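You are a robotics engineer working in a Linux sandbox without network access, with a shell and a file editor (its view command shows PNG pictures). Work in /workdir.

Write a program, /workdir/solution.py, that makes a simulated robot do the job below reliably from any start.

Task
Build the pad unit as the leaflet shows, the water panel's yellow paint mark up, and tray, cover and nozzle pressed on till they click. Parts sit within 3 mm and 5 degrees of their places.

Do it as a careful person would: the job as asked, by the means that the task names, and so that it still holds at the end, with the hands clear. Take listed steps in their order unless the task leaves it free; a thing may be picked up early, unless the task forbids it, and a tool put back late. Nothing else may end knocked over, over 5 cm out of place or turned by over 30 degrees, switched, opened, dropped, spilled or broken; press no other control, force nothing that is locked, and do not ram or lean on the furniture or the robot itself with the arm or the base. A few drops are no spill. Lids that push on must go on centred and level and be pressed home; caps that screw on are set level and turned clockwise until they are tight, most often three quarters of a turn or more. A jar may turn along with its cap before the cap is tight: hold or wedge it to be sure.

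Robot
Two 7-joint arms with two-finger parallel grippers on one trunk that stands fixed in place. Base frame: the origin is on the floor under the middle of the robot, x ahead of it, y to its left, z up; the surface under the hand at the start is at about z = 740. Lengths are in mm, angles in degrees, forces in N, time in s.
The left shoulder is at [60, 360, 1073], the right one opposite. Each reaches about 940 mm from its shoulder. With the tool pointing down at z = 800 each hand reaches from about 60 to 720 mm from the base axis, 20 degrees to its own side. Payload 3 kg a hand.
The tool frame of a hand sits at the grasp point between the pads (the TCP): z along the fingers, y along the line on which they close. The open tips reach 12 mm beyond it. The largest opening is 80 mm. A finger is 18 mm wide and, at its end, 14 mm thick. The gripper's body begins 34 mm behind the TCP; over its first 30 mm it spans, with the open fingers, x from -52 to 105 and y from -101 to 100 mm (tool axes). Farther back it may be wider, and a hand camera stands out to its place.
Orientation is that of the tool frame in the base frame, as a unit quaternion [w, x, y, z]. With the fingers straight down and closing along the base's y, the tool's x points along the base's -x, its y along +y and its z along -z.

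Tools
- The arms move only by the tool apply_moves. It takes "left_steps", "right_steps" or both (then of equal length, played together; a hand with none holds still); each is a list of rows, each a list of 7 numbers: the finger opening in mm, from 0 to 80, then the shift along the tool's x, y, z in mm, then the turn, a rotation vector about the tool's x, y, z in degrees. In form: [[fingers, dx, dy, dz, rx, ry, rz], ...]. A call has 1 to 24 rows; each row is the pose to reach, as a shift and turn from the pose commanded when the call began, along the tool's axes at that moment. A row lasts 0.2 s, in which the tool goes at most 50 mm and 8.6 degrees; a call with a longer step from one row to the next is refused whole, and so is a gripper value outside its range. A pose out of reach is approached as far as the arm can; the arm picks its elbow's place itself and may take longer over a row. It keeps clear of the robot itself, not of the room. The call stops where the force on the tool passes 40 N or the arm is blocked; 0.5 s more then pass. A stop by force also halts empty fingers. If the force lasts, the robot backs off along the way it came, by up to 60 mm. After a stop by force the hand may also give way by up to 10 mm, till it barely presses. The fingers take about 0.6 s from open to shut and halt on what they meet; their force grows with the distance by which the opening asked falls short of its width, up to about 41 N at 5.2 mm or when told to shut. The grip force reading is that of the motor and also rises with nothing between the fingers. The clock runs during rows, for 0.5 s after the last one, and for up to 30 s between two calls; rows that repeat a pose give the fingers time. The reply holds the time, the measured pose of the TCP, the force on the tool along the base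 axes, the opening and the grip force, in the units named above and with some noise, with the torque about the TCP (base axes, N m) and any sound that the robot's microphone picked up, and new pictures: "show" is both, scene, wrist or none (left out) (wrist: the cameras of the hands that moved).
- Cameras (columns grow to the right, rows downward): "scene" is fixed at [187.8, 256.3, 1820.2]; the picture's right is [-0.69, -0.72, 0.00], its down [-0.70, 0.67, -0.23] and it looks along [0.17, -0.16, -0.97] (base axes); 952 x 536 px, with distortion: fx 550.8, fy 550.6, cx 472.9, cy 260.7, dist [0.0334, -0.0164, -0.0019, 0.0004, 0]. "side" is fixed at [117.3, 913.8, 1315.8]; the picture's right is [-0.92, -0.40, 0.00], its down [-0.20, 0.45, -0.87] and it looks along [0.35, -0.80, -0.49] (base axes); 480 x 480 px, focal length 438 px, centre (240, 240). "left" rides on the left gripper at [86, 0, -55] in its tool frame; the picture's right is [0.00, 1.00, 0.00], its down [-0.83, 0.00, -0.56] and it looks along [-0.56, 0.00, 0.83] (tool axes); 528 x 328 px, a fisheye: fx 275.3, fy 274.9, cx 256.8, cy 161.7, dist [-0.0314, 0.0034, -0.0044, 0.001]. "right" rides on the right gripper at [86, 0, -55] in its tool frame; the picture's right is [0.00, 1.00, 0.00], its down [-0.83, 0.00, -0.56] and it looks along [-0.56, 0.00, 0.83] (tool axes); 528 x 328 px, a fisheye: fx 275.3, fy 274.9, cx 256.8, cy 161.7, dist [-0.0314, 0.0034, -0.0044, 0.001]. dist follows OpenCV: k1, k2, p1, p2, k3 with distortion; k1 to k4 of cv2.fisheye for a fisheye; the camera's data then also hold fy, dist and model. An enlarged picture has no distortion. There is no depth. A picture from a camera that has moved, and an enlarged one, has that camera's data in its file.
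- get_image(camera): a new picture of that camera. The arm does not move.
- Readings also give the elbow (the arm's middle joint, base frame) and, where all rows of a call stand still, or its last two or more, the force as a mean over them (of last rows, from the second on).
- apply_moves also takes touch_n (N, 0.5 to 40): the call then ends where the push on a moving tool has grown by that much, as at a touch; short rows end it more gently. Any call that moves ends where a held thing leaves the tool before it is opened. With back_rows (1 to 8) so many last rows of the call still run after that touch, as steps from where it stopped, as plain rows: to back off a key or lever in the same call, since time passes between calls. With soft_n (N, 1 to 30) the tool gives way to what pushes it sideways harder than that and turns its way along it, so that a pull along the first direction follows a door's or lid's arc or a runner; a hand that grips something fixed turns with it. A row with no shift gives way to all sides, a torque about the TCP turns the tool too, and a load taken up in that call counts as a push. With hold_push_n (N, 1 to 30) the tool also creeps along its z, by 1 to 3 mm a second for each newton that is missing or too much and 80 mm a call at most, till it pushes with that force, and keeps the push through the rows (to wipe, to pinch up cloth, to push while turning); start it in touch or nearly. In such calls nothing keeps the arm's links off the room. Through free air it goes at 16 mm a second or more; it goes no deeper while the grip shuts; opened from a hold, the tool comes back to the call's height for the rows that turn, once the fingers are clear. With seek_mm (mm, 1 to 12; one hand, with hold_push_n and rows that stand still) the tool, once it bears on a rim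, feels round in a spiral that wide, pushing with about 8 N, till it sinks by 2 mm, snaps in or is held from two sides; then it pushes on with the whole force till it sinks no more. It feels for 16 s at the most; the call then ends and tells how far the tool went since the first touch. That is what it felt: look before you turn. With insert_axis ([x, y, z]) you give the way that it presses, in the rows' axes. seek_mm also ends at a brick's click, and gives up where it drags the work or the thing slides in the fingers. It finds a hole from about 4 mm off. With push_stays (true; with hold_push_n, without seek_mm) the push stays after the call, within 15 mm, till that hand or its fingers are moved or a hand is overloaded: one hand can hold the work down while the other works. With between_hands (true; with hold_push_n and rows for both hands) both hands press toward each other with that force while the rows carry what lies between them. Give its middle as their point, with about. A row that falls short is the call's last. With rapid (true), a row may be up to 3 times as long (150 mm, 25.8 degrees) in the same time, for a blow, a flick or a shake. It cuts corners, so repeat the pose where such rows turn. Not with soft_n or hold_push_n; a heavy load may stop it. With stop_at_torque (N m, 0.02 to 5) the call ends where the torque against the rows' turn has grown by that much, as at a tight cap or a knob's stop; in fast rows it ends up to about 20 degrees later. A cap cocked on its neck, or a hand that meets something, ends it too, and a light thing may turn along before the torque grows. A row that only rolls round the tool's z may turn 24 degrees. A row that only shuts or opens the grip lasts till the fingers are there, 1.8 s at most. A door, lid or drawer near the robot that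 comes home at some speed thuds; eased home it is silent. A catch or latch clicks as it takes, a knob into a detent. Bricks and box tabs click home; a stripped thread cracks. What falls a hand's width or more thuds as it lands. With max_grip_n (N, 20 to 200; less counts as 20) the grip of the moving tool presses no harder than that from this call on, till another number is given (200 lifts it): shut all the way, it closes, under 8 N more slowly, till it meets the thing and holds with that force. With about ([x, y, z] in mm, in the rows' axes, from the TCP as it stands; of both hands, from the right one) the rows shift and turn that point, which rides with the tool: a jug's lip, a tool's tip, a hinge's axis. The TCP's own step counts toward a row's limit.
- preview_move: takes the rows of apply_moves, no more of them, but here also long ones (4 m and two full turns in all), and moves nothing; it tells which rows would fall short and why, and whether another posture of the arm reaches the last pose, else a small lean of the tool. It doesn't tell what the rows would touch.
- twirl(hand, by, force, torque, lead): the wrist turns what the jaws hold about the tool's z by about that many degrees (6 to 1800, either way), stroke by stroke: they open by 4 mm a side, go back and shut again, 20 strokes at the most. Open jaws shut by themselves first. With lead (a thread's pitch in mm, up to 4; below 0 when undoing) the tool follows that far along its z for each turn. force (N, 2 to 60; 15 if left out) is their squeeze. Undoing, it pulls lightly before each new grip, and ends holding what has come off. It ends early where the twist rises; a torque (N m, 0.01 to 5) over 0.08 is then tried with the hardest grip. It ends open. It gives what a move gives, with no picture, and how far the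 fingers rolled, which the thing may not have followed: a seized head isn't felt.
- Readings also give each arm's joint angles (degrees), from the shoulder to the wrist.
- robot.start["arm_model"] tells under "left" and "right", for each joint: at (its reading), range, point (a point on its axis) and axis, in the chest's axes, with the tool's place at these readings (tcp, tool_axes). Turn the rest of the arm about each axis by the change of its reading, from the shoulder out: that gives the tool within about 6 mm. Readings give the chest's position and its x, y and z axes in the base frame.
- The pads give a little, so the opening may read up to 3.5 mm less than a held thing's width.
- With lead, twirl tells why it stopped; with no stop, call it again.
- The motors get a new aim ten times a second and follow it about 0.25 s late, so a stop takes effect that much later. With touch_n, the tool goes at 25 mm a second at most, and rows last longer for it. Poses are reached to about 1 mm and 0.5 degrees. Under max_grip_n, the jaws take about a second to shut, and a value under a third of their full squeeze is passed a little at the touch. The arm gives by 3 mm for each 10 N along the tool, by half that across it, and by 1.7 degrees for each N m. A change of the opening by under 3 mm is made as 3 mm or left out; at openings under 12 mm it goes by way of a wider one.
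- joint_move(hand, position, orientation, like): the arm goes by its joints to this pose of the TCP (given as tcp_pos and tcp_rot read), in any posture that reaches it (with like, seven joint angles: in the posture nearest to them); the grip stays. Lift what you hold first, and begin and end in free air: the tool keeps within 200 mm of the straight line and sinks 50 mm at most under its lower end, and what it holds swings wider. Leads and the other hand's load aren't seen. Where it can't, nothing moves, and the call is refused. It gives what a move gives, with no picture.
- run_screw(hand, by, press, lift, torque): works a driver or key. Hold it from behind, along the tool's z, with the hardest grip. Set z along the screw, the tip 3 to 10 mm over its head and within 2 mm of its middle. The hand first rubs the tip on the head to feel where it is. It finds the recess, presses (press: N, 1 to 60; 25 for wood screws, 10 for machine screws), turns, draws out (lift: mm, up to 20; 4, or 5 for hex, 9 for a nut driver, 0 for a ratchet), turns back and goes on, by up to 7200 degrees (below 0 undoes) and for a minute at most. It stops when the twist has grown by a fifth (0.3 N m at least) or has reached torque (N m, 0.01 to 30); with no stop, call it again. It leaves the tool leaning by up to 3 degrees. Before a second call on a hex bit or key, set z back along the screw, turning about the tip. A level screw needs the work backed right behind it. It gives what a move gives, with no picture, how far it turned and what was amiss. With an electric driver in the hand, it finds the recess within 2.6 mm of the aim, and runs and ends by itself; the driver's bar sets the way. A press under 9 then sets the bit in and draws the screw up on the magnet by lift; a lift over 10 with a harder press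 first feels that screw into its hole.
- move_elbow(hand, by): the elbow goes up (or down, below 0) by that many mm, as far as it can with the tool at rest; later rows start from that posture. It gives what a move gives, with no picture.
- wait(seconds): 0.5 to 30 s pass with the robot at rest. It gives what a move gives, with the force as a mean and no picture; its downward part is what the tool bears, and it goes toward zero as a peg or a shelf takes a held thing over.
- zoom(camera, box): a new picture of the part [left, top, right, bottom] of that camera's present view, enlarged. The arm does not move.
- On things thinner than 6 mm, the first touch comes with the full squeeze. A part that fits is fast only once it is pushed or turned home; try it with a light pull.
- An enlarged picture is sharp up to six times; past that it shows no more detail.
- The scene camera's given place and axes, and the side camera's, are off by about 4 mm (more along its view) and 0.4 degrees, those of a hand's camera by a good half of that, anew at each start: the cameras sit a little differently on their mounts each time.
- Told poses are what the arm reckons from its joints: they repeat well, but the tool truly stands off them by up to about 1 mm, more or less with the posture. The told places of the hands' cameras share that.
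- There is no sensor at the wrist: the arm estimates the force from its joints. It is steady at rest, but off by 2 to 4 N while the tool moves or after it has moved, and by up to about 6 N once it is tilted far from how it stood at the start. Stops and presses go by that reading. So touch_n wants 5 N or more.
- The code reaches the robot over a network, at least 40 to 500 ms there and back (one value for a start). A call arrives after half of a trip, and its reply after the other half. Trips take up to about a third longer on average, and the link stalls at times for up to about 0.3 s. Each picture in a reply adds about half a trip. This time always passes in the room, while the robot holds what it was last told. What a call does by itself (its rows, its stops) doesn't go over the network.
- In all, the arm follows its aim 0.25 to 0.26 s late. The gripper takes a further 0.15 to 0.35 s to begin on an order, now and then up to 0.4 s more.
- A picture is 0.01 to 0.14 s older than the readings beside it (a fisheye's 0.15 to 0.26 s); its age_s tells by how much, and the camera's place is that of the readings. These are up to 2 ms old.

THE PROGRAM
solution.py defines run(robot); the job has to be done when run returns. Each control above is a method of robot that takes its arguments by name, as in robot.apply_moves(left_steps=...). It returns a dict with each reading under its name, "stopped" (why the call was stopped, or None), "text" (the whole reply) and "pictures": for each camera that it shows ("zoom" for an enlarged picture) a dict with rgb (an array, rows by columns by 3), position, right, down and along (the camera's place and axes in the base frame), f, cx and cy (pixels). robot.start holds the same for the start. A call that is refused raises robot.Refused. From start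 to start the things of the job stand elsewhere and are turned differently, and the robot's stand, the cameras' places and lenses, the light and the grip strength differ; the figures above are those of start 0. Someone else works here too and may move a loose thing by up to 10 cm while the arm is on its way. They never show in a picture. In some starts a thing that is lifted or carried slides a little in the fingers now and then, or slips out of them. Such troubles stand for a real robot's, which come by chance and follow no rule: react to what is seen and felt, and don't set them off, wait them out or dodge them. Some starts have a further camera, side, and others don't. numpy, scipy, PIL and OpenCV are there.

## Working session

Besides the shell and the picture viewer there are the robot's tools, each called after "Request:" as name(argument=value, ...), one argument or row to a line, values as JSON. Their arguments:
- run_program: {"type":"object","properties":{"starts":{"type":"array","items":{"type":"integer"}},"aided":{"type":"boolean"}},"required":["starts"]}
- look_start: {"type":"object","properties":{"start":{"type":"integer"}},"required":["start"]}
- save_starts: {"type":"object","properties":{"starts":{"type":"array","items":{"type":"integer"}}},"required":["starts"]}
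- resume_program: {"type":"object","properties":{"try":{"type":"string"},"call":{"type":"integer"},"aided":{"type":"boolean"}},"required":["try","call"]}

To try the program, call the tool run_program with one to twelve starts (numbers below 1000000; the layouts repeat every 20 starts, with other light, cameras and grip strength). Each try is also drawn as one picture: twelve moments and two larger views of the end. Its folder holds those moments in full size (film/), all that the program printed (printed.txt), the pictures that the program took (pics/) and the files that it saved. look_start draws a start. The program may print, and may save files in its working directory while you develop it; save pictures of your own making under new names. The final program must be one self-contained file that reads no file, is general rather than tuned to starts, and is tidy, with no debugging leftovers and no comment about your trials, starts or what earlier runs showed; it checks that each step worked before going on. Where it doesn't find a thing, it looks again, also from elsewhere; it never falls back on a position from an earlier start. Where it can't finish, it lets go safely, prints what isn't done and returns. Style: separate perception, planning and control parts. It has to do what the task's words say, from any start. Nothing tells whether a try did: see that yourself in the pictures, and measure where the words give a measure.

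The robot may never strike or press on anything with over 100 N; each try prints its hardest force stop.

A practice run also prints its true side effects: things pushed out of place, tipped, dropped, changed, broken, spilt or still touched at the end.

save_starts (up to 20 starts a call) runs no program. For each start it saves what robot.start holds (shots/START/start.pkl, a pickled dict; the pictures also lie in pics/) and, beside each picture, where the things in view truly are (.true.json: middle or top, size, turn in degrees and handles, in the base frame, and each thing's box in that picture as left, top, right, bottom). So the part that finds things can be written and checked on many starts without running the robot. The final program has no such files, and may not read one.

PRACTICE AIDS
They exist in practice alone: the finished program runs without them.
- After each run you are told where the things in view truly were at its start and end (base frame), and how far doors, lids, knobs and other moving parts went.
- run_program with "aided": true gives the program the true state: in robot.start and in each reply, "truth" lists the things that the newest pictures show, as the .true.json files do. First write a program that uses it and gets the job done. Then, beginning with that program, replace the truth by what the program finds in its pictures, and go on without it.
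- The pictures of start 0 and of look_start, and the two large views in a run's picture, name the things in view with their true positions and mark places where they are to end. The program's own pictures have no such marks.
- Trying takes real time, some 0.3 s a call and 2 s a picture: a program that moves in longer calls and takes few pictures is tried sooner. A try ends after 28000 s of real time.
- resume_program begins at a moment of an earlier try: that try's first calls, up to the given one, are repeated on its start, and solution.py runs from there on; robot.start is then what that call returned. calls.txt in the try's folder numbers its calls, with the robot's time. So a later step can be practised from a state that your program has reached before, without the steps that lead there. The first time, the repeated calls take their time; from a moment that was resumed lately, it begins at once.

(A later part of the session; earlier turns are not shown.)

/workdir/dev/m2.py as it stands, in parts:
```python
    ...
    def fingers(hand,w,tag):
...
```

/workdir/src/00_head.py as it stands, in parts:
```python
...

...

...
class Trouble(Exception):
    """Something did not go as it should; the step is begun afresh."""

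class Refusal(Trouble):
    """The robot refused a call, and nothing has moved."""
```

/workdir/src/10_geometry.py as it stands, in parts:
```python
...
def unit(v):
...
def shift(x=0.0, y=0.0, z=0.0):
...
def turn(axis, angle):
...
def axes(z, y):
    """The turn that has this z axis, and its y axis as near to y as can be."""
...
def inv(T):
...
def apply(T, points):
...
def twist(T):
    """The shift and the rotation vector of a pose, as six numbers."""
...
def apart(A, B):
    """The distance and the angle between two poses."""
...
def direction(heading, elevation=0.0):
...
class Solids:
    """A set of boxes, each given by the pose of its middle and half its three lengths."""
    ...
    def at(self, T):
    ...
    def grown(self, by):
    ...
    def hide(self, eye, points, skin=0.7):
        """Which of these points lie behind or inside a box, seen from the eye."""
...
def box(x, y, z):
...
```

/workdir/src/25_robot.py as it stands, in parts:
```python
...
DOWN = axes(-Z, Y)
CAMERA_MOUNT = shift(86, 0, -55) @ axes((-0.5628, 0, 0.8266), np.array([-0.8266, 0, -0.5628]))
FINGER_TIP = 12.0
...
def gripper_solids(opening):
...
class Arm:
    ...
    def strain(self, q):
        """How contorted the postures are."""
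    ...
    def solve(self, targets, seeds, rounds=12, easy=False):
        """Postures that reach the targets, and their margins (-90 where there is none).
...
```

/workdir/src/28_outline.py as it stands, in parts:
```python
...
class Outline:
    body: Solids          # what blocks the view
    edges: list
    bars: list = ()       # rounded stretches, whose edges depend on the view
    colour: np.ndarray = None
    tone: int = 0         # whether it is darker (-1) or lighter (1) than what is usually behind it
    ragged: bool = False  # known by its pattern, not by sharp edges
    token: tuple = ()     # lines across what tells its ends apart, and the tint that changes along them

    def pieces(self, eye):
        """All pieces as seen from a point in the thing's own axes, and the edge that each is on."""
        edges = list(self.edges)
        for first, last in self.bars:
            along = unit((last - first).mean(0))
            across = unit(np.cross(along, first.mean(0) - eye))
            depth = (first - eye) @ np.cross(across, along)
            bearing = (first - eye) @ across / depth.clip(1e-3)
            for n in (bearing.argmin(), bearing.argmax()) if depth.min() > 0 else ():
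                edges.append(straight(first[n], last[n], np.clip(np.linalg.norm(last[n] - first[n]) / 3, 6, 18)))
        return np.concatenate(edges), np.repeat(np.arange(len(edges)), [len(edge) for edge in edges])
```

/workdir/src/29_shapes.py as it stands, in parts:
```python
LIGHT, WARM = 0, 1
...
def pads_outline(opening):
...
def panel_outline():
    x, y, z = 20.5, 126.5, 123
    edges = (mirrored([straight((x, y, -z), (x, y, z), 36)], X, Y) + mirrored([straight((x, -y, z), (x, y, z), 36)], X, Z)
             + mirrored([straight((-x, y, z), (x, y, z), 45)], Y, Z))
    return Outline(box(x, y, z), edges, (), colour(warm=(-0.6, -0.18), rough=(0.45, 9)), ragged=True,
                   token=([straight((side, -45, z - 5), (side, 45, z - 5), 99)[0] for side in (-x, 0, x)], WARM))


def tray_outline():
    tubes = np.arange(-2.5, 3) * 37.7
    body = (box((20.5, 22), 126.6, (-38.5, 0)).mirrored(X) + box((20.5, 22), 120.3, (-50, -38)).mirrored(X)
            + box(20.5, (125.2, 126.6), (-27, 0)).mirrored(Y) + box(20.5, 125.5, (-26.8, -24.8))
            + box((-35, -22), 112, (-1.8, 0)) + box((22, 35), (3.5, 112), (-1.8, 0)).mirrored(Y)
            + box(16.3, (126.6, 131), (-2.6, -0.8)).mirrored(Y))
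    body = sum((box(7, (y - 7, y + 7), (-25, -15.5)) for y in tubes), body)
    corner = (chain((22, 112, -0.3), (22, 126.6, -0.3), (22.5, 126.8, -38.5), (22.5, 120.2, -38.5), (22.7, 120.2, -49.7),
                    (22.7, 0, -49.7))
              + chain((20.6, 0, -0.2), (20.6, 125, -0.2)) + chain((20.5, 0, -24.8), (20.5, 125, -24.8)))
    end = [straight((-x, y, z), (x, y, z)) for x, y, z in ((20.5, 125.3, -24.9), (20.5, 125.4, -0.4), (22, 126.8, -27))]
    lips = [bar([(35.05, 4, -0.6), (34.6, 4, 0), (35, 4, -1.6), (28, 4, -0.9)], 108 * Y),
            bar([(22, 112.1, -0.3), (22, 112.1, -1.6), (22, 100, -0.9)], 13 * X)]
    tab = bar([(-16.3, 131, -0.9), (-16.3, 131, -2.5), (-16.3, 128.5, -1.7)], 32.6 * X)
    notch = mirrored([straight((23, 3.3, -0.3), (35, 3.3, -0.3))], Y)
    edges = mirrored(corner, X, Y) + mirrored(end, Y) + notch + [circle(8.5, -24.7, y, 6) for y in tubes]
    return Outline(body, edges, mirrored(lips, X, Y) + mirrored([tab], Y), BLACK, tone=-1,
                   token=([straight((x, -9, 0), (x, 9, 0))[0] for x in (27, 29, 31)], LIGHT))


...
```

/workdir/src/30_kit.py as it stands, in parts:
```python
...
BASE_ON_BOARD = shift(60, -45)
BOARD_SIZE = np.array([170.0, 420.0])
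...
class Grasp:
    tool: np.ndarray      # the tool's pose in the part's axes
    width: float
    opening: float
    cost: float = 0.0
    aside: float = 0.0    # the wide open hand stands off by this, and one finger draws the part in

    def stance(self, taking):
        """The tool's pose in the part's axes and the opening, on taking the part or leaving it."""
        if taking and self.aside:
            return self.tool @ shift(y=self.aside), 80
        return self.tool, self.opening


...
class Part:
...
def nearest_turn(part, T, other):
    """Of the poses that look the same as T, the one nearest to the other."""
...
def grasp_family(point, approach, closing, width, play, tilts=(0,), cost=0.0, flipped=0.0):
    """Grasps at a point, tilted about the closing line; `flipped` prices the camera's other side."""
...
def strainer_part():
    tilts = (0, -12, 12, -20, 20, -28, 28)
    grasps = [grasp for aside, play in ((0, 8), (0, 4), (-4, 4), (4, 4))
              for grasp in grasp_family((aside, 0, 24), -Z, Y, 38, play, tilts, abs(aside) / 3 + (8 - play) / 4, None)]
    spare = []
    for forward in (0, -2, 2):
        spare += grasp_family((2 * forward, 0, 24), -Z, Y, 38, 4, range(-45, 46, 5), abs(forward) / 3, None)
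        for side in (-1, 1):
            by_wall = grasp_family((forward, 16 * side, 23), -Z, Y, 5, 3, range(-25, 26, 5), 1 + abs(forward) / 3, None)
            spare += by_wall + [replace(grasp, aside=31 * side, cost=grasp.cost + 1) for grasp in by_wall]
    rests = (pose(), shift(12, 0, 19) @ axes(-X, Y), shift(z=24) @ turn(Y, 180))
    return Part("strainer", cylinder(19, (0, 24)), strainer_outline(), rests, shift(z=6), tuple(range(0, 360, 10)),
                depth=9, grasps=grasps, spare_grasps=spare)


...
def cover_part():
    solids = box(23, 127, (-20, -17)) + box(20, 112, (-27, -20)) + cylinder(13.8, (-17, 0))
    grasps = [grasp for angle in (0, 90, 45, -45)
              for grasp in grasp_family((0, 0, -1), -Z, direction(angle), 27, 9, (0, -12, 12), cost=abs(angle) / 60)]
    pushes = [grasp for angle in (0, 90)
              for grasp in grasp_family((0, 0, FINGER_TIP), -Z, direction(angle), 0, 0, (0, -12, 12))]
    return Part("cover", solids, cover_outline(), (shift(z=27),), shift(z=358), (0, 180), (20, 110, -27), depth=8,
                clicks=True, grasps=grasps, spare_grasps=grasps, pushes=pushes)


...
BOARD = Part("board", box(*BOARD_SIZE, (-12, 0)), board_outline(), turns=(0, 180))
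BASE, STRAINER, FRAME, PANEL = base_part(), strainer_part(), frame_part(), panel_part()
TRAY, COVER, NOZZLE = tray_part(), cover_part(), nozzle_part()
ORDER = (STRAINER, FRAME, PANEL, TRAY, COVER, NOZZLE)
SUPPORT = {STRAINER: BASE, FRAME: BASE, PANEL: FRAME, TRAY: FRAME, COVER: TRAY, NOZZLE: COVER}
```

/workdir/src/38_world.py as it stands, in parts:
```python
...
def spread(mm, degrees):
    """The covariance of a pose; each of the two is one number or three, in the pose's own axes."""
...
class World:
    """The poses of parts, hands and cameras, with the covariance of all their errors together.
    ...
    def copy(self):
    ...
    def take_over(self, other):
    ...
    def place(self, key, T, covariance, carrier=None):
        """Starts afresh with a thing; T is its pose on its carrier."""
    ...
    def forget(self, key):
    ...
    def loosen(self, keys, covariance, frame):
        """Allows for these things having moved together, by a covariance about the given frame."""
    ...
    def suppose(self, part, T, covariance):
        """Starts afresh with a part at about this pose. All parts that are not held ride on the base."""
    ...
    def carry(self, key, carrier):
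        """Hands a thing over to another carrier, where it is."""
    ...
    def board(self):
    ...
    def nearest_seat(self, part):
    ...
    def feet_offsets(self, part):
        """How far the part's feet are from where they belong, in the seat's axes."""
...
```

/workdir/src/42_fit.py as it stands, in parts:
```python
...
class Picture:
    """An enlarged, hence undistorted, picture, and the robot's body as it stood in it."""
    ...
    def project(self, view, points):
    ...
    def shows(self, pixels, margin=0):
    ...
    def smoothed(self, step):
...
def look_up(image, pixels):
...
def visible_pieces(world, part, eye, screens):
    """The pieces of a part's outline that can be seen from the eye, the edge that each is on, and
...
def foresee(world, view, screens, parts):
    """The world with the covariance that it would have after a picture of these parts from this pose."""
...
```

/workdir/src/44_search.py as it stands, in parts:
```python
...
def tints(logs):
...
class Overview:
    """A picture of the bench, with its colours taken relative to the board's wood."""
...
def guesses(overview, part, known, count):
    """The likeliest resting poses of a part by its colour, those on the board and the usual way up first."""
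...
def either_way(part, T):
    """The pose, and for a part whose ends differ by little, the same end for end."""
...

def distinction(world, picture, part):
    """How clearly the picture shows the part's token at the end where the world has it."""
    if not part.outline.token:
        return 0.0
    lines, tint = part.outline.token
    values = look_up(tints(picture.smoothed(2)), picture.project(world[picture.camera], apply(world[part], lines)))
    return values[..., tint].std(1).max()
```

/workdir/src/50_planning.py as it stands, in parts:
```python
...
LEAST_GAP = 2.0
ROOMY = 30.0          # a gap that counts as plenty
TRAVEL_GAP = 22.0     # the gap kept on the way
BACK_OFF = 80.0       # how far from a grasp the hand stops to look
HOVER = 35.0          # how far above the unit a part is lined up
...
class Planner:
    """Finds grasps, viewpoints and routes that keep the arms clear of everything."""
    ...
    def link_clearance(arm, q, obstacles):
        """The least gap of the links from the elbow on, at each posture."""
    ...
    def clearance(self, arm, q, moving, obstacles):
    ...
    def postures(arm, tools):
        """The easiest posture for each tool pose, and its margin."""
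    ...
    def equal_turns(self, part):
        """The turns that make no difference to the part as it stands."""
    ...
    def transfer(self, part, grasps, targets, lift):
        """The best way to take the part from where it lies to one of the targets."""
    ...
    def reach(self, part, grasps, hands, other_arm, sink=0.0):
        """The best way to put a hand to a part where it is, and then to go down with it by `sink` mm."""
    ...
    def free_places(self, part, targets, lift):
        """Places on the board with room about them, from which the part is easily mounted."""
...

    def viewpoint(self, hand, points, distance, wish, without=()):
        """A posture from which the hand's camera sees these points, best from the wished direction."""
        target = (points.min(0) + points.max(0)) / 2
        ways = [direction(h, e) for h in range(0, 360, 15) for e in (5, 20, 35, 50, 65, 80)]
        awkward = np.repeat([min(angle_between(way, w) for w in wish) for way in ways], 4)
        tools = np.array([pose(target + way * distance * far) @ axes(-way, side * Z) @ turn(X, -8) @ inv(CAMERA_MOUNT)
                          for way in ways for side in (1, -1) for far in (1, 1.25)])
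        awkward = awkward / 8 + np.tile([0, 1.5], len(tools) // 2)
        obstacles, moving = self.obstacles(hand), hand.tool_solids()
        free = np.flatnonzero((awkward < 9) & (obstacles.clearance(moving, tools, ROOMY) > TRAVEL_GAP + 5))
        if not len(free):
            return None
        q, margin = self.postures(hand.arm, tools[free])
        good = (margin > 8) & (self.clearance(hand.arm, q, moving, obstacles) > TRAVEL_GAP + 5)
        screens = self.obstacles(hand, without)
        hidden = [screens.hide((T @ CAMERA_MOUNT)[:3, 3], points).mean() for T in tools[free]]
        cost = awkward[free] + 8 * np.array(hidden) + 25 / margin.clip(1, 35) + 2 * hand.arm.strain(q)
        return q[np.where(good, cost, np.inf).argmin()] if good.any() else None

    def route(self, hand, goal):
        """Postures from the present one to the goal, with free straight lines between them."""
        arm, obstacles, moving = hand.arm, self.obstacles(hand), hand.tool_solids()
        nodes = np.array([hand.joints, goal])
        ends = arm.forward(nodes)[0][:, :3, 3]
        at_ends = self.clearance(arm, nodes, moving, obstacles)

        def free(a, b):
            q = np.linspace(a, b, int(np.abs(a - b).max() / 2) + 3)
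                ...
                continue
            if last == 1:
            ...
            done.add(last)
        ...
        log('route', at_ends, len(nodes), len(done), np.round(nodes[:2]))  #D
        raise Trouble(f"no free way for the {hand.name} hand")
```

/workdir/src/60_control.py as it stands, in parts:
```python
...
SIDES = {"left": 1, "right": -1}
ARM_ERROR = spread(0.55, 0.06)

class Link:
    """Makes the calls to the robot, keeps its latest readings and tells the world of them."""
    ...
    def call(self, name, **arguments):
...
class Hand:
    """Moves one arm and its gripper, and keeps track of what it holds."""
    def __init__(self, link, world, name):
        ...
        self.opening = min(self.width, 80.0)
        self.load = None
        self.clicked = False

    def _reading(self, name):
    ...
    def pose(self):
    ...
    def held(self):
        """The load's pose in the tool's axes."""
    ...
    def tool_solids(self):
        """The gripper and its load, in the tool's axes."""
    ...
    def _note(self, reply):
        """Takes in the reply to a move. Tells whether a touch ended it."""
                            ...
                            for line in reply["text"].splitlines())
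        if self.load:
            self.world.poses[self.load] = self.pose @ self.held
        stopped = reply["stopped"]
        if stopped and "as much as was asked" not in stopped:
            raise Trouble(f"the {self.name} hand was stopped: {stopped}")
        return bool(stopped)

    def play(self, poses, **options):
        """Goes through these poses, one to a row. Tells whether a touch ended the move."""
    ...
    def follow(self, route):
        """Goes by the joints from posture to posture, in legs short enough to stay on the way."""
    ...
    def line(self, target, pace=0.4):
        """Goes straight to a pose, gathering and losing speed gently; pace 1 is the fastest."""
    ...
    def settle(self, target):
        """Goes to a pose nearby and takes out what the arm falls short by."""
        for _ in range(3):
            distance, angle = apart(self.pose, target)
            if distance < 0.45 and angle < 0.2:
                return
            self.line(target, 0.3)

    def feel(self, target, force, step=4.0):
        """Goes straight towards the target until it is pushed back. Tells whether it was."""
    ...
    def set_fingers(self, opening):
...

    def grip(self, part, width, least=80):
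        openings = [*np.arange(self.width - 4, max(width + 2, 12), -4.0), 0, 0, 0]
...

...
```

```bash
cd /workdir && cat > src/46_eyes.py <<'E'
# ==================================================================================================
# Perception: looking
# ==================================================================================================

def flat(mm, degrees):
    """The covariance of a thing that may have moved on the board."""
    return spread((mm, mm, 0.3), (0.15, 0.15, degrees))


SCENE_ERROR = spread((4, 4, 12), 0.4)
MOUNT_ERROR = spread((1.4, 1.4, 2.5), 0.22)
SLIP = spread((2.5, 0.3, 2.5), (0.5, 3, 0.5))      # of a part in the fingers, in the tool's axes
LEAST_SUPPORT, GOOD_SUPPORT = 0.38, 0.6
BY_SIZE = (FRAME, PANEL, COVER, TRAY, STRAINER, NOZZLE)


class Eyes:
    """Takes pictures and brings the world into line with them."""

    def __init__(self, link, world, hands):
        self.link, self.world, self.hands = link, world, hands
        self.lenses = link.readings["pictures"]
        self.sureness = {}       # that a part's ends have been told apart rightly
        scene = self.lenses["scene"]
        world.place("scene", pose(scene["position"]) @ axes(scene["along"], np.array(scene["down"])), SCENE_ERROR)
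        for hand in hands:
            world.place(hand.name, CAMERA_MOUNT, MOUNT_ERROR, hand.tool)

    def screens(self, camera):
        """What of the robot may be in a camera's way."""
        bodies = (gripper_solids(hand.width).at(hand.pose) if hand.name == camera else hand.solids() for hand in self.hands)
        return sum(bodies, Solids()).grown(2)

    def size(self, camera):
        return np.array(self.lenses[camera]["rgb"].shape[1::-1], float)

    def pixels(self, camera, points):
        """Roughly where points lie in a camera's own picture, and the pixels to a millimetre there."""
        lens, local = self.lenses[camera], apply(inv(self.world[camera]), points)
        angle = np.arctan2(np.linalg.norm(local[:, :2], axis=1), local[:, 2])[:, None]
        radius = np.tan(angle.clip(0, 1.3)) if camera == "scene" else angle
        return (unit(local[:, :2]) * radius * lens["f"] + [lens["cx"], lens["cy"]],
                lens["f"] / np.linalg.norm(local, axis=1, keepdims=True))

    def frame(self, camera, points, margin):
        """The corners of the part of a camera's picture that holds these points."""
        pixels, scale = self.pixels(camera, points)
        low = (pixels - margin * scale - 5).min(0).clip(0, self.size(camera) - 40)
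        return np.array([low, (pixels + margin * scale + 5).max(0).clip(low + 40, self.size(camera))])

    def picture(self, camera, frame):
        if not self.link.at_rest:
            self.link.call("wait", seconds=0.5)
        reply = self.link.call("zoom", camera=camera, box=np.ravel(frame).tolist())
        return Picture(reply["pictures"]["zoom"], camera, self.screens(camera))

    def track(self, pictures, parts):
        """Fits the parts to the pictures, and returns those that show there."""
        while parts:
            trial, support = fit(self.world, pictures, parts)
            dev_fit(self, 'track', pictures, parts, trial, support)  #D
            found = [part for part in parts if support[part] >= LEAST_SUPPORT]
            if found == parts:
                self.world.take_over(trial)
                break
            parts = found
        return parts

    def calibrate(self, hand):
        """Finds how a hand's camera sits on its mount, from the finger pads in its picture."""
        pads = Part("pads", Solids(), pads_outline(hand.width))
        picture = self.picture(hand.name, self.frame(hand.name, pads.outline.body.at(hand.pose).corners, 6))
        picture.screens = Solids()
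        self.world.place(pads, pose(), spread(0.1, 0), hand.tool)
        self.track([picture], [pads])
        self.world.forget(pads)

    def identify(self, camera, part, candidates):
        """Looks closely at guessed poses of a part, and keeps the one that its edges bear out."""
        trials = []
        for guess in candidates:
            corners = part.solids.at(guess).corners
            mm, degrees = 6 + np.ptp(corners[:, 2]) / 30, 1 + 400 / np.linalg.norm(np.ptp(corners[:, :2], axis=0))
            picture = self.picture(camera, self.frame(camera, corners, 2 * mm))
            for T in either_way(part, guess):
                trial = self.world.copy()
                trial.suppose(part, T, flat(mm, degrees))
                DEV['prior'] = trial  #D
                trial, support = fit(trial, [picture], [part])
                dev_fit(self, 'identify', [picture], [part], trial, support)  #D
                trials.append((distinction(trial, picture, part, trial[part]), support[part], trial, picture))
                log('   distinction %.3f' % trials[-1][0]) if part.outline.token else None  #D
            if max(support for _, support, *_ in trials) >= GOOD_SUPPORT:
                break
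        needed = max([LEAST_SUPPORT] + [support - 0.15 for _, support, *_ in trials])
        trials = [trial for trial in trials if trial[1] >= needed]
        if trials:
            _, _, trial, picture = max(trials, key=lambda one: one[:2])
            self.world.take_over(trial)
            self.sureness[part] = 0.0
            self.tell_ends(picture, part)
        return bool(trials)

    def tell_ends(self, picture, part):
        """Turns a lying part end for end if, by all pictures so far, its token is at the other end."""
        if part.outline.reversible:
            own, other = either_way(part, self.world[part])
            lead = distinction(self.world, picture, part, own) - distinction(self.world, picture, part, other)
            self.sureness[part] = self.sureness.get(part, 0.0) + np.nan_to_num(lead)
            log('   ends', part.name, '%.3f %.3f' % (lead, self.sureness[part]))  #D
            if self.sureness[part] < 0:
                self.sureness[part] *= -1
                self.world.suppose(part, other, flat(1, 1))

    def locate(self, camera, part):
        """Finds a lying part where it was, or nearly so. Tells whether it is there."""
        solids = part.solids.at(self.world[part])
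        picture = self.picture(camera, self.frame(camera, solids.corners, 10))
        self.world.loosen([part], flat(3, 2), solids.middle)
        if not self.track([picture], [part]):
            return False
        self.tell_ends(picture, part)
        return True

    def overview(self, camera):
        frame = [(0, 0), self.size(camera)]
        if BASE in self.world:
            frame = self.frame(camera, box(*BOARD_SIZE, (0, 100)).at(self.world.board).corners, 60)
        return Overview(self.world, self.picture(camera, frame))

    def find_base(self, camera):
        """Finds the board by its colour, and the base on it. Tells whether they are there."""
        boards = guesses(self.overview(camera), BOARD, Solids(), 2)
        return self.identify(camera, BASE, [nearest_turn(BOARD, board, pose()) @ BASE_ON_BOARD for board in boards])

    def survey(self, camera, parts):
        """Looks for these loose parts, where they were or anywhere else. Returns those not found."""
        missing = [part for part in BY_SIZE if part in parts and not (part in self.world and self.locate(camera, part))]
        overview = self.overview(camera) if missing else None
        for part in missing.copy():
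            known = (other.outline.body.at(self.world[other]) for other in self.world.parts if other not in missing)
            if self.identify(camera, part, guesses(overview, part, sum(known, Solids()).grown(3), 3)):
                missing.remove(part)
        return missing

    def register(self):
        """Finds with the hands' cameras where the board that the scene camera shows stands to the arms."""
        self.world.loosen(["scene", BASE], spread((12, 12, 0), (0, 0, 0.5)), self.world[BASE])
        whole = box(*BOARD_SIZE, (0, 260)).at(self.world.board)
        self.track(self.close_ups([hand.name for hand in self.hands], self.world.parts, [whole], 40), self.world.parts)

    def close_ups(self, cameras, parts, regions, margin):
        """Pictures of what each camera can see of the parts in the first region, and in the others
        where that shows them much larger."""
        pictures = []
        for camera in cameras:
            eye, screens, frames = self.world[camera][:3, 3], self.screens(camera), []
            points = np.concatenate([visible_pieces(self.world, part, eye, screens)[0][:, 0] for part in parts])
            pixels = self.pixels(camera, points)[0]
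            points = points[((pixels > 0) & (pixels < self.size(camera))).all(1)]
            for region in regions:
                inside = points[region.distances(points).min(0) < 0]
                if len(inside) > 5:
                    frame = self.frame(camera, inside, margin)
                    if not frames or np.ptp(frames[0], axis=0).max() > 1.7 * max(np.ptp(frame, axis=0).max(), 88):
                        frames.append(frame)
            pictures += [self.picture(camera, frame) for frame in frames]
        return pictures

    def inspect(self, cameras, part, motion, frame, in_unit=True):
        """Finds a part again that may have moved so about this frame, together with what is to bear it.

        Tells whether the part was seen."""
        T, bearers = self.world[part], bearers_of(part) if in_unit else []
        regions = [part.solids.grown(55 if in_unit else 5).at(T)]
        if in_unit and part.foot[1]:
            mouth = shift(z=part.depth) @ self.world.seat(part)
            regions += [box(50, 30, 35).at(mouth @ shift(0, end * part.foot[1], part.foot[2])) for end in (-1, 1)]
        pictures = self.close_ups(cameras, [part, *bearers], regions, 8)
        for bearer in bearers:
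            self.world.loosen([bearer], spread((0.6, 0.6, 0), (0, 0, 0.2)) if bearer is BASE else spread(0.2, 0.15),
                              self.world[bearer])
        for scale in (1, 8):
            self.world.loosen([part], scale * motion, frame)
            if part in self.track(pictures, [part, *bearers]):
                return True
        return False

    def judge_of_views(self, holder, helper):
        """A function that tells how much doubt a view from the helper would leave about the held part's feet."""
        part, trial = holder.load, self.world.copy()
        parts, screens = [part, *bearers_of(part)], holder.solids().grown(2)
        trial.loosen([part], SLIP, holder.pose)
        trial.loosen([SUPPORT[part]], flat(1, 0.3), trial[SUPPORT[part]])
        trial = foresee(trial, trial[holder.name], self.screens(holder.name), parts)
        feet = apply(trial[part], part.feet)
        return lambda view: np.linalg.norm(foresee(trial, view, screens, parts).doubt(part, SUPPORT[part], feet) * [1, 1, 0.3])


E
python - <<'E'
def sub(f,a,b,cnt=1):
    s=open(f).read(); assert a in s,(f,a); open(f,'w').write(s.replace(a,b,cnt))
s=open('src/44_search.py').read()
i=s.index('def distinction')
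s=s[:i]+'''def distinction(world, picture, part, T):
    """How clearly the picture shows the token of a part at this pose; NaN if that place is not in view."""
    if not part.outline.token:
        return 0.0
    lines, tint = part.outline.token
    view, points = world[picture.camera], apply(T, lines)
    pixels = picture.project(view, points)
    if not picture.shows(pixels).all() or picture.screens.hide(view[:3, 3], points.reshape(-1, 3)).any():
        return np.nan
    return look_up(tints(picture.smoothed(2)), pixels)[..., tint].std(1).max()


'''
open('src/44_search.py','w').write(s)
sub('src/46_eyes.py',"trials.append((distinction(trial, picture, part, trial[part]), support[part], trial, picture))","clarity = np.nan_to_num(distinction(trial, picture, part, trial[part]))\n                trials.append((clarity, support[part], trial, picture))")
sub('src/28_outline.py','''the tint that changes along them
''','''the tint that changes along them
    reversible: bool = False      # the same end for end, but for that token
''')
sub('src/29_shapes.py','for side in (-x, 0, x)], WARM))','for side in (-x, 0, x)], WARM),\n                   reversible=True)')
sub('src/29_shapes.py','for x in (27, 29, 31)], LIGHT))','for x in (27, 29, 31)], LIGHT), reversible=True)')
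sub('src/30_kit.py','''NOZZLE: COVER}
''','''NOZZLE: COVER}


def bearers_of(part):
    """The parts by which a part's seat is known."""
    return [SUPPORT[part], *([SUPPORT[SUPPORT[part]]] if SUPPORT[part] in SUPPORT else [])]
''')
p='src/50_planning.py'
s=open(p).read(); i=s.index('    def viewpoint('); j=s.index('    def route(')
s=s[:i]+'''    def viewpoints(self, hand, target, distances, elevations, judge, keep_clear=Solids()):
        """Postures from which the hand's camera looks at the target, the best first.

        `judge` gives the cost of a view by the camera's pose."""
        ways = [direction(heading, elevation) for heading in range(0, 360, 20) for elevation in elevations]
        tools = np.array([pose(target + way * distance) @ axes(-way, side * Z) @ turn(X, -8) @ inv(CAMERA_MOUNT)
                          for way in ways for distance in distances for side in (1, -1)])
        obstacles, moving = self.obstacles(hand) + keep_clear, hand.tool_solids()
        cost, q = np.full(len(tools), np.inf), np.zeros((len(tools), 7))
        free = np.flatnonzero(obstacles.clearance(moving, tools, ROOMY) > TRAVEL_GAP + 5)
        if len(free):
            q[free], margin = self.postures(hand.arm, tools[free])
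            good = (margin > 8) & (self.link_clearance(hand.arm, q[free], obstacles) > TRAVEL_GAP + 5)
            cost[free] = np.where(good, 25 / margin.clip(1, 35) + hand.arm.strain(q[free]), np.inf)
        easier = 2 * np.arange(len(cost) // 2) + cost.reshape(-1, 2).argmin(1)
        easier = easier[np.isfinite(cost[easier])]
        cost = cost[easier] + [judge(tool @ CAMERA_MOUNT) for tool in tools[easier]]
        log('views', hand.name, len(easier), [(np.round((tools[easier[i]] @ CAMERA_MOUNT)[:3, 3] - target).astype(int).tolist(), round(float(judge(tools[easier[i]] @ CAMERA_MOUNT)), 1), round(float(cost[i]), 1)) for i in cost.argsort()[:3]])  #D
        return q[easier[cost.argsort()]]

    def way_out(self, hand):
        """Where a short straight move takes the hand to be clear of things; None if it is clear."""
        obstacles, moving, here = self.obstacles(hand), hand.tool_solids(), hand.pose
        if obstacles.clearance(moving, [here], ROOMY)[0] > TRAVEL_GAP:
            return None
        back = -here[:3, 2]
        ways = unit([back, Z, back + Z, back - X, Z - X, back + hand.side * Y])
        tools = np.array([shift(*way * length) @ here for way in ways for length in np.linspace(5, BACK_OFF, 8)])
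        gaps = obstacles.clearance(moving, tools, ROOMY).reshape(len(ways), -1)
        reachable = hand.arm.solve(tools[7::8], hand.joints)[1] > 0
        merit = gaps.mean(1) + 10 * gaps.min(1).clip(max=LEAST_GAP) + 100 * reachable
        merit[0] += 8
        return tools[8 * merit.argmax() + 7]

'''+s[j:]
open(p,'w').write(s)
c='src/60_control.py'
sub(c,'ARM_ERROR = spread(0.55, 0.06)','ARM_ERROR = spread(0.7, 0.06)')
sub(c,'''        if self.load:
            self.world.poses[self.load] = self.pose @ self.held
        stopped = reply["stopped"]
''','''        stopped = reply["stopped"]
        if self.load and ("left the tool" in (stopped or "") or self.width < self.grip_width - 5):
            lost, self.load = self.load, None
            self.world.carry(lost, BASE)
            raise Slip(f"the {lost.name} slipped out of the {self.name} hand")
''')
sub(c,'''        self.load = None
        self.clicked = False
''','''        self.load = self.grasp = self.grip_width = None
        self.clicked = False
''')
s=open(c).read(); i=s.index('    def grip(')
s=s[:i]+'''    def grip(self, part, grasp):
        """Closes on a part, gently at first, and checks by the width that it is between the pads."""
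        openings = [*np.arange(self.width - 4, max(grasp.width + 2, 12), -4.0), 0, 0, 0]
        self.opening = 0
        self._note(self.link.call("apply_moves", **{f"{self.name}_steps": [[float(w), *[0] * 6] for w in openings]}))
        log('grip', self.name, part.name, self.width, self._reading('grasp_force'), self.force)  #D
        if not (grasp.width - 4 if grasp.exact else 1) < self.width < grasp.width + 3:
            width = self.width
            self.set_fingers(grasp.opening)
            raise Trouble(f"the fingers closed to {width:.0f} mm on the {part.name}")
        self.load, self.grasp, self.grip_width = part, grasp, self.width
        self.world.carry(part, self.tool)

    def release(self):
        if self.world.carrier[self.load] == self.tool:
            self.world.carry(self.load, BASE)
        self.load = None
        self.set_fingers(self.grasp.opening)


'''
open(c,'w').write(s)
sub(c,'''        for _ in range(3):
            distance, angle = apart(self.pose, target)
            if distance < 0.45 and angle < 0.2:
                return
            self.line(target, 0.3)
''','''        for _ in range(4):
            distance, angle = apart(self.pose, target)
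            if distance < 0.4 and angle < 0.13:
                return
            self.line(target, 0.3)
        log('unsettled', np.round(twist(inv(target) @ self.pose), 2))  #D
''')
sub('src/00_head.py','''class Refusal(Trouble):''','''class Slip(Trouble):
    """A part has slipped out of the fingers."""


class Refusal(Trouble):''')
k='src/30_kit.py'
sub(k,'''draws the part in
''','''draws the part in
    exact: bool = True    # if not, the part may turn as the fingers close, and end up narrower
''')
sub(k,'''    rests = (pose(), shift(12''','''    spare = [replace(grasp, exact=False) for grasp in spare]
    rests = (pose(), shift(12''')
sub(k,'''    pushes = [grasp for angle in (0, 90)
              for grasp in grasp_family((0, 0, 30 + FINGER_TIP)''','''    spare = [replace(grasp, exact=False) for grasp in spare]
    pushes = [grasp for angle in (0, 90)
              for grasp in grasp_family((0, 0, 30 + FINGER_TIP)''')
E
cat > src/70_job.py <<'E'
# ==================================================================================================
# The job
# ==================================================================================================

ATTEMPTS = 6          # at each part
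HAND_OVER = 112.0     # how far above its seat the panel changes hands
AWKWARD = 11.0        # the cost of a plan from which on the part is first moved to a better place
TOUCH, PRESS = 8.0, 30.0
TOLERANCE = 2.2       # how far from its seat a part may be seen to sit


class Job:
    def __init__(self, robot):
        self.world = World()
        self.link = Link(robot, self.world)
        self.hands = [Hand(self.link, self.world, name) for name in SIDES]
        self.planner = Planner(self.world, self.hands)
        self.eyes = Eyes(self.link, self.world, self.hands)
        self.plan = None

    # ---- Moving about ----

    def travel(self, hand, tool, near=None):
        """Takes the hand through free air to a tool pose, in a posture near the given one."""
        q, margin = self.planner.postures(hand.arm, tool[None]) if near is None else hand.arm.solve(tool[None], near)
        if margin[0] < 0:
            raise Trouble(f"the {hand.name} hand cannot reach there")
        if apart(hand.pose, tool)[0] > 3 or np.abs(hand.joints - q[0]).max() > 30:
            hand.follow(self.planner.route(hand, q[0]))

    def travel_to_any(self, hand, postures):
        """Takes the hand to the first of these postures that it can get to. Tells whether it did."""
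        for q in postures[:4]:
            try:
                hand.follow(self.planner.route(hand, q))
                return True
            except Refusal as refusal:
                log('refusal', refusal)  #D
                continue
        return False

    def withdraw(self, hand):
        target = self.planner.way_out(hand)
        if target is not None:
            hand.line(target, 0.3)

    def park(self, hand):
        self.travel(hand, shift(400, 540 * hand.side, 1200) @ DOWN)
        hand.set_fingers(80)

    def park_both(self):
        """Parks the hands, the one that is farther over on its own side first."""
        for hand in sorted(self.hands, key=lambda hand: -hand.side * hand.pose[1, 3]):
            self.park(hand)

    # ---- Finding the parts ----

    def get_ready(self):
        for hand in self.hands:
            hand.line(shift(z=max(0, 1150 - hand.pose[2, 3])) @ hand.pose)
        self.park_both()
        for hand in self.hands:
            self.eyes.calibrate(hand)
        if not self.eyes.find_base("scene"):
            raise Trouble("the base was not found")
        self.eyes.survey("scene", ORDER)
        self.eyes.register()

    def search(self, wanted):
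        """Looks for all loose parts with the scene camera, and for those not known with the hands' cameras."""
        self.park_both()
        loose = [part for part in ORDER if part not in self.world.mounted]
        self.eyes.survey("scene", loose)
        for x, y in ((-60, -200), (-60, 200), (60, -300), (60, 300), (-100, 0), (120, 0)):
            missing = [part for part in loose if part not in self.world]
            if not missing:
                return
            spot = apply(self.world.board, (x, y, 0))
            hand = self.hands[int(spot[1] < 0)]
            self.park(self.planner.other(hand))
            views = self.planner.viewpoints(hand, spot, (330, 400, 480), (65, 85), lambda view: view[2, 2] * 20)
            if self.travel_to_any(hand, views):
                self.eyes.survey(hand.name, missing)
        if wanted not in self.world:
            raise Trouble(f"the {wanted.name} was not found")

    # ---- Picking up and putting down ----

    def stays_put(self, hand, part, tolerance):
        """Looks at a part that the hand is about to grasp. Tells whether it is where it was."""
        before = self.world[part]
        if self.eyes.survey(hand.name, [part]):
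            self.world.forget(part)
            raise Trouble(f"the {part.name} is no longer where it was")
        if len(self.planner.equal_turns(part)) > 8:
            self.world.local[part] = inv(self.world[BASE]) @ pose(self.world[part][:3, 3], before[:3, :3])
        corners = part.solids.corners
        moved = np.linalg.norm(apply(self.world[part], corners) - apply(before, corners), axis=1).max()
        log('moved by %.1f' % moved)  #D
        return moved < tolerance

    def approach(self, hand, tool, opening):
        hand.set_fingers(opening)
        hand.line(tool @ shift(z=-45))
        hand.settle(tool @ shift(z=-45))
        if hand.feel(tool, TOUCH):
            raise Trouble("the fingers met something on the way to a part")
        hand.settle(tool)

    def pick(self, part, plan):
        """Picks a part up from the board. Gives up, and tells so, if it has been moved meanwhile."""
        hand, grasp = plan.hand, plan.grasp
        stance, opening = grasp.stance(True)
        self.park(self.planner.other(hand))
        hand.set_fingers(80)
        self.travel(hand, self.world[part] @ stance @ shift(z=-BACK_OFF), plan.pick)
        if not self.stays_put(hand, part, 8):
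            return False
        self.approach(hand, self.world[part] @ stance, opening)
        if not self.stays_put(hand, part, 4):
            self.withdraw(hand)
            return False
        hand.settle(self.world[part] @ stance)
        hand.grip(part, grasp)
        self.world.place(part, inv(grasp.tool), spread(0, 0), hand.tool)
        self.world.loosen([part], spread((1, 0.5, 1), (0.7, 1, 0.7)), hand.pose)
        hand.line(shift(z=10) @ hand.pose, 0.3)
        hand.line(hand.pose @ shift(z=10 - BACK_OFF), 0.3)
        self.eyes.inspect([hand.name], part, SLIP, hand.pose, in_unit=False)
        return True

    def let_go(self, hand):
        hand.release()
        hand.line(hand.pose @ shift(z=-BACK_OFF), 0.3)

    def put_down(self, hand, place, near=None):
        part = hand.load
        self.travel(hand, shift(z=60) @ place @ inv(hand.held), near)
        self.eyes.inspect([hand.name], part, SLIP, hand.pose, in_unit=False)
        hand.line(shift(z=12) @ place @ inv(hand.held))
        hand.feel(shift(z=-20) @ hand.pose, 6, 2)
        self.let_go(hand)
        self.world.suppose(part, place, flat(2, 2))

    def take(self, part):
        """Picks a part up in a grasp that serves to mount it, after moving it to a better place if need be."""
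        moves = 0
        for _ in range(6):
            stop = HAND_OVER if part.second_grasps else 0
            seats = [shift(z=stop) @ self.world.seat(part) @ turn(Z, angle) for angle in part.turns]
            lift = part.depth - stop + HOVER
            plan, aside = self.planner.transfer(part, part.grasps, seats, lift), None
            dev_plan('plan', part, plan)  #D
            if part.spare_grasps and (not plan or (plan.cost > AWKWARD and not moves)):
                places = self.planner.free_places(part, seats, lift)
                aside = places and self.planner.transfer(part, part.spare_grasps, places, 60)
                dev_plan('aside', part, aside)  #D
            if aside and (not plan or aside.cost < plan.cost - 1):
                if self.pick(part, aside):
                    self.put_down(aside.hand, aside.target, aside.place)
                    self.stays_put(aside.hand, part, 0)
                    moves += 1
            elif not plan:
                raise Trouble(f"there is no room to grasp the {part.name}")
            elif self.pick(part, plan):
                self.plan = replace(plan, target=shift(z=-stop) @ plan.target)
                return
        raise Trouble(f"the {part.name} could not be picked up")

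    # ---- Mounting ----

    def holding(self, hand, height):
        """The tool's pose that holds the load at this height over its seat."""
        seat = nearest_turn(hand.load, self.world.seat(hand.load), self.plan.target)
        return shift(z=height) @ seat @ inv(hand.held)

    def post_watch(self, hand):
        """Takes the other hand to where its camera best shows how the load stands to the unit."""
        part, helper = hand.load, self.planner.other(hand)
        down = shift(z=-min(self.world.feet_offsets(part)[:, 2].mean(), 200))
        swept = hand.solids().at(down) + hand.solids().at(shift(*-BACK_OFF * hand.pose[:3, 2]) @ down)
        mouth = apply(self.world.seat(part), (0, 0, part.depth + part.foot[2]))
        doubt = self.eyes.judge_of_views(hand, helper)
        views = self.planner.viewpoints(helper, mouth, np.array([150, 210, 290]) + 0.7 * part.foot[1], (8, 28, 50),
                                        lambda view: 12 * doubt(view), swept)
        self.travel_to_any(helper, views)

    def watch(self, hand):
        """Looks with both hands' cameras at how the load stands to the unit."""
        if not self.eyes.inspect(SIDES, hand.load, SLIP, hand.pose):
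            raise Trouble(f"the {hand.load.name} cannot be seen in the {hand.name} hand")
        dev_state(self, hand.load)  #D

    def line_up(self, hand, height):
        """Lowers the load to this height over its seat, and sees to it that it is in line there."""
        for _ in range(3):
            if hand.feel(self.holding(hand, height), TOUCH):
                raise Trouble(f"the {hand.load.name} met something on its way down")
            hand.settle(self.holding(hand, height))
            self.watch(hand)
            distance, angle = apart(hand.pose, self.holding(hand, height))
            if distance < 1.5 and angle < 1:
                hand.settle(self.holding(hand, height))
                return
        raise Trouble(f"the {hand.load.name} could not be lined up")

    def hand_over(self, hand):
        """Lets the other hand take the load, which stands in the unit, by its upper edge."""
        part, helper = hand.load, self.planner.other(hand)
        plan = self.planner.reach(part, part.second_grasps, [helper], True, HAND_OVER)
        dev_plan('second', part, plan)  #D
        if not plan:
            raise Trouble(f"the {part.name} cannot be handed over")
        self.travel(helper, self.world[part] @ plan.grasp.tool @ shift(z=-BACK_OFF), plan.pick)
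        self.watch(hand)
        self.approach(helper, self.world[part] @ plan.grasp.tool, plan.grasp.opening)
        helper.grip(part, plan.grasp)
        self.let_go(hand)
        self.world.loosen([part], spread(1, 0.5), helper.pose)
        self.watch(helper)
        return helper

    def insert(self, hand):
        part = hand.load
        self.travel(hand, self.holding(hand, part.depth + HOVER), self.plan.place)
        self.eyes.inspect([hand.name], part, SLIP, hand.pose)
        self.post_watch(hand)
        self.watch(hand)
        self.line_up(hand, part.depth + 5)
        if part.depth > 30:
            self.line_up(hand, part.depth - 15)
        if part.second_grasps:
            self.line_up(hand, HAND_OVER)
            hand = self.hand_over(hand)
            self.line_up(hand, 25)
        hand.clicked = False
        touched = hand.feel(self.holding(hand, -6), TOUCH, 2)
        log('down', touched, np.round(self.world.feet_offsets(part).mean(0), 1), hand.clicked, hand.force)  #D
        if part.clicks:
            self.watch(hand)
            hand.feel(shift(z=-25) @ hand.pose, PRESS, 1.1)
            log('press', np.round(self.world.feet_offsets(part).mean(0), 1), hand.clicked, hand.force)  #D
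        self.watch(hand)
        self.let_go(hand)
        self.eyes.inspect(SIDES, part, spread(1, 0.7), self.world[part])
        dev_state(self, part, 'FINAL', hand.clicked)  #D
        self.world.mounted.append(part)

    def mount(self, part):
        if not any(hand.load for hand in self.hands):
            self.search(part)
            self.take(part)
        self.insert(next(hand for hand in self.hands if hand.load))

    def recover(self):
        for hand in self.hands:
            if hand.load and np.abs(self.world.feet_offsets(hand.load)[:, :2]).max() < 40:
                hand.line(shift(z=max(0, hand.load.depth + HOVER - self.world.feet_offsets(hand.load)[:, 2].min())) @ hand.pose, 0.2)
            else:
                self.withdraw(hand)

    def persist(self, step, *arguments):
        """Does a step, and after any trouble gets the hands clear and does it again."""
        for attempt in range(ATTEMPTS):
            try:
                if attempt:
                    self.recover()
                return step(*arguments)
            except Trouble as trouble:
                print(f"Trouble: {trouble}.")
                log('TROUBLE', trouble)  #D
        raise Trouble("too many attempts")

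    def run(self):
        self.persist(self.get_ready)
        for part in ORDER:
            self.persist(self.mount, part)
        self.park_both()


def run(robot):
    Job(robot).run()
E
sed -i 's/raise Trouble(f"no free way/raise Refusal(f"no free way/' src/50_planning.py
sed -i 's/"""The robot refused a call, and nothing has moved."""/"""A move cannot be made, and nothing has been touched."""/' src/00_head.py
cat > dev/devtail.py <<'E'

import pickle, time, traceback
np.set_printoptions(suppress=True, linewidth=200, precision=2)
DEV={'calls':[],'fits':[],'n':0,'t':0,'truth':{}}
LOG=open('log.txt','w')
def log(*a): print('%3d %5.0f'%(DEV['n'],DEV['t']),*a,flush=True,file=LOG)
NAMES={'drain strainer':STRAINER,'short pad frame':FRAME,'small water panel':PANEL,'black water tray':TRAY,'splash cover':COVER,'feed nozzle':NOZZLE,'drain base':BASE}
def dev_call(link,name,args,reply):
    DEV['n']+=1; DEV['t']=link.readings.get('time',0)
    if name=='zoom':
        reply['pictures']['zoom']['n']=DEV['n']
        for t in reply.get('truth',[]):
            if t['name'] in NAMES: DEV['truth'][NAMES[t['name']]]=(DEV['n'],t)
    if name not in('zoom','wait'):
        DEV['calls'].append((DEV['n'],name,args,{k:v for k,v in reply.items() if k not in('pictures','text','truth')}))
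        extra=[l for l in reply['text'].split('\n') if not l.startswith(('time','left_','right_','chest','left joints','right joints')) and 'as much as was asked' not in l]
        if extra: log('TEXT',[l[:300] for l in extra])
_pi=Picture.__init__
def _init(self,data,*a): _pi(self,data,*a); self.n=data.get('n')
Picture.__init__=_init
def dev_name(k): return getattr(k,'name',k)
def dev_world(W): return dict(local={dev_name(k):v for k,v in W.local.items()},carrier={dev_name(k):dev_name(v) for k,v in W.carrier.items()},slot={dev_name(k):v for k,v in W.slot.items() if k in W or dev_name(k)!='pads'},covariance=W.covariance.astype(np.float32),mounted=[p.name for p in W.mounted])
CENTRE={BASE:52,STRAINER:12,FRAME:134.5,PANEL:0,TRAY:-25,COVER:-13.5,NOZZLE:7}
def dev_truth(W,part):
    if part not in DEV['truth'] or DEV['n']-DEV['truth'][part][0]>8: return ''
    t=DEV['truth'][part][1]; return ' T-B%s y%s t%s'%(np.round(np.array(t['centre'])-apply(W[part],[0,0,CENTRE[part]]),1),t['yaw'],t['tilt'])
def dev_fit(eyes,tag,pictures,parts,trial,support):
    W=DEV.pop('prior') if tag=='identify' else eyes.world
    DEV['fits'].append(dict(tag=tag,pics=[(p.n,p.camera,p.screens.poses.astype(np.float32),p.screens.half) for p in pictures],parts=[p.name for p in parts],prior=dev_world(W),post=dev_world(trial),support={p.name:v for p,v in support.items()},widths={h.name:h.width for h in eyes.hands}))
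    log('#%d'%(len(DEV['fits'])-1),tag,''.join(p.camera[0] for p in pictures),'; '.join('%s %.2f%s d%.1f/%.1f%s'%(p.name,support[p],DEV.get('share',{}).get(p.name,'') if support[p] else '',*apart(W[p],trial[p]),dev_truth(trial,p)) for p in parts))
def dev_plan(tag,part,plan): log(tag,part.name,plan and (plan.hand.name,'%.1f'%plan.cost,np.round(twist(plan.grasp.tool)),plan.grasp.opening,np.round(plan.pick),None if plan.target is None else np.round(plan.target[:3,3])))
def dev_state(job,part,*more):
    W=job.world; log('  >',*more,part.name,'off',np.round(twist(inv(W.nearest_seat(part))@W[part]),1),'doubt',W.doubt(part,SUPPORT[part],apply(W[part],part.feet)),
        *[('slid',np.round(twist(h.held@h.grasp.tool),1)) for h in job.hands if h.load is part])
_run=run
def run(robot):
    t=time.process_time()
    try: _run(robot)
    except Exception as e: traceback.print_exc(file=LOG); print('EXC',repr(e))
    log('cpu',time.process_time()-t)
    pickle.dump(dict(calls=DEV['calls'],fits=DEV['fits'],start={k:v for k,v in robot.start.items() if k!='pictures'}),open('dev.pkl','wb'))
E
./build.sh dev
```

```text
2016 solution.py
```

Request:
run_program(
  starts=[20,24,27],
  aided=true,
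)

```text
start 20: the program ran to its end; ended at 1134 s after 951 calls; force stops 1, the hardest at 40 N; side effects: none; picture: runs/021_start20/film.png
truly, at the start (base frame, mm): drain strainer middle [353.0, -117.0, 764.0], turned -45.0 degrees; short pad frame middle [429.0, 407.0, 780.0], turned -90.0 degrees; small water panel middle [430.0, -230.0, 878.0], turned -30.0 degrees; black water tray middle [323.0, 119.0, 777.0], turned 72.0 degrees; splash cover middle [455.0, 407.0, 765.0], turned 0.0 degrees; feed nozzle middle [475.0, -163.0, 762.0], turned -156.0 degrees; pad leaflet middle [794.0, 247.0, 873.0], turned -97.0 degrees; drain base middle [490.0, 85.0, 804.0], turned -90.0 degrees; blue work t-shirt middle [658.0, -408.0, 788.0], its own corners (two of the hem, then the upper outer ends) [[649.0, -315.0, 749.0], [677.0, -418.0, 746.0], [528.0, -327.0, 756.0], [717.0, -339.0, 745.0]], the middle of its top edge [626.0, -517.0, 749.0], 12% lying open; pad kit board middle [430.0, 130.0, 761.0], turned -90.0 degrees; white laundry tote middle [635.0, -416.0, 777.0], turned -180.0 degrees
truly, at the end (base frame, mm): drain strainer middle [490.0, 85.0, 770.0], turned -12.0 degrees; short pad frame middle [491.0, 85.0, 933.0], turned -90.0 degrees; small water panel middle [491.0, 88.0, 938.0], turned 90.0 degrees; black water tray middle [639.0, 5.0, 772.0], turned -81.0 degrees; splash cover middle [499.0, 45.0, 1090.0], turned -90.0 degrees; feed nozzle middle [475.0, -163.0, 762.0], turned -156.0 degrees
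Trouble: the frame could not be picked up.
Trouble: the panel could not be lined up.
Trouble: the tray could not be lined up.
Trouble: the tray could not be lined up.
Trouble: the tray could not be lined up.
Trouble: the right hand was stopped: stopped in row 4 (right hand): the force on the tool passed its limit at 40 N (the readings are from after the stop); the commanded pose is now the measured one.
Trouble: the tray met something on its way down.
Trouble: there is no room to grasp the nozzle.
Trouble: there is no room to grasp the nozzle.
Trouble: there is no room to grasp the nozzle.
Trouble: there is no room to grasp the nozzle.
Trouble: there is no room to grasp the nozzle.
Trouble: there is no room to grasp the nozzle.
EXC Trouble('too many attempts')

start 24: the program ran to its end; ended at 1111 s after 903 calls; force stops 2, the hardest at 40 N; side effects: red control lead a is still touched; picture: runs/021_start24/film.png
truly, at the start (base frame, mm): drain strainer middle [528.0, -350.0, 764.0], turned 52.0 degrees; short pad frame middle [479.0, 207.0, 780.0], turned -90.0 degrees; small water panel middle [480.0, -430.0, 878.0], turned -28.0 degrees; black water tray middle [378.0, -150.0, 777.0], turned 97.0 degrees; splash cover middle [505.0, 207.0, 765.0], turned 0.0 degrees; feed nozzle middle [466.0, -132.0, 762.0], turned 87.0 degrees; pad leaflet middle [837.0, 97.0, 873.0], turned -86.0 degrees; drain base middle [540.0, -115.0, 804.0], turned -90.0 degrees; pad kit board middle [480.0, -70.0, 761.0], turned -90.0 degrees; blue work t-shirt middle [708.0, -608.0, 788.0], its own corners (two of the hem, then the upper outer ends) [[699.0, -515.0, 749.0], [727.0, -618.0, 746.0], [578.0, -527.0, 756.0], [767.0, -539.0, 745.0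]], the middle of its top edge [676.0, -717.0, 749.0], 12% lying open; white laundry tote middle [685.0, -616.0, 777.0], turned -180.0 degrees
truly, at the end (base frame, mm): drain strainer middle [540.0, -114.0, 770.0], turned 61.0 degrees; short pad frame middle [540.0, -115.0, 933.0], turned -90.0 degrees; small water panel middle [539.0, -117.0, 938.0], turned -90.0 degrees; black water tray middle [540.0, -115.0, 1065.0], turned -90.0 degrees; splash cover middle [540.0, -115.0, 1096.0], turned -90.0 degrees; feed nozzle middle [466.0, -132.0, 762.0], turned 88.0 degrees; yellow plug middle [574.0, 435.0, 747.0], turned -90.0 degrees; yellow plug middle [579.0, 454.0, 747.0], turned -89.0 degrees; red plug middle [578.0, 419.0, 747.0], turned -94.0 degrees; green plug middle [574.0, 482.0, 747.0], turned -90.0 degrees; red plug middle [574.0, 388.0, 747.0], turned -90.0 degrees; green plug middle [574.0, 506.0, 747.0], turned -90.0 degrees; blue plug middle [574.0, 529.0, 747.0], turned -90.0 degrees; blue plug middle [574.0, 553.0, 747.0], turned -90.0 degrees; yellow lead middle [733.0, 447.0, 743.0]; red lead middle [733.0, 402.0, 743.0]
Trouble: the fingers met something on the way to a part.
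Trouble: the tray slipped out of the left hand.
Trouble: the tray slipped out of the left hand.
Trouble: the left hand was stopped: stopped in row 2 (left hand): the force on the tool passed its limit at 40 N (the readings are from after the stop); the commanded pose is now the measured one.
Trouble: the fingers met something on the way to a part.
Trouble: the left hand was stopped: stopped in row 3 (left hand): the force on the tool passed its limit at 40 N (the readings are from after the stop); the commanded pose is now the measured one.
Trouble: the fingers closed to 0 mm on the nozzle.
Trouble: the nozzle is no longer where it was.
Trouble: the fingers met something on the way to a part.
EXC Trouble('too many attempts')

start 27: the program ran to its end; ended at 847 s after 633 calls; force stops 0; side effects: none; picture: runs/021_start27/film.png
truly, at the start (base frame, mm): drain strainer middle [464.0, -275.0, 764.0], turned -105.0 degrees; short pad frame middle [529.0, 257.0, 780.0], turned -90.0 degrees; small water panel middle [530.0, -380.0, 878.0], turned -31.0 degrees; black water tray middle [430.0, -65.0, 777.0], turned -90.0 degrees; splash cover middle [555.0, 257.0, 765.0], turned 0.0 degrees; feed nozzle middle [560.0, -312.0, 762.0], turned -16.0 degrees; pad kit board middle [530.0, -20.0, 761.0], turned -90.0 degrees; drain base middle [590.0, -65.0, 804.0], turned -90.0 degrees
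truly, at the end (base frame, mm): drain strainer middle [590.0, -65.0, 770.0], turned -43.0 degrees; short pad frame middle [589.0, -66.0, 933.0], turned -90.0 degrees; small water panel middle [588.0, -65.0, 938.0], turned -90.0 degrees; black water tray middle [589.0, -66.0, 1065.0], turned -91.0 degrees; splash cover middle [589.0, -66.0, 1096.0], turned -91.0 degrees; feed nozzle middle [589.0, -66.0, 1117.0], turned 90.0 degrees
Trouble: the strainer is no longer where it was.
```

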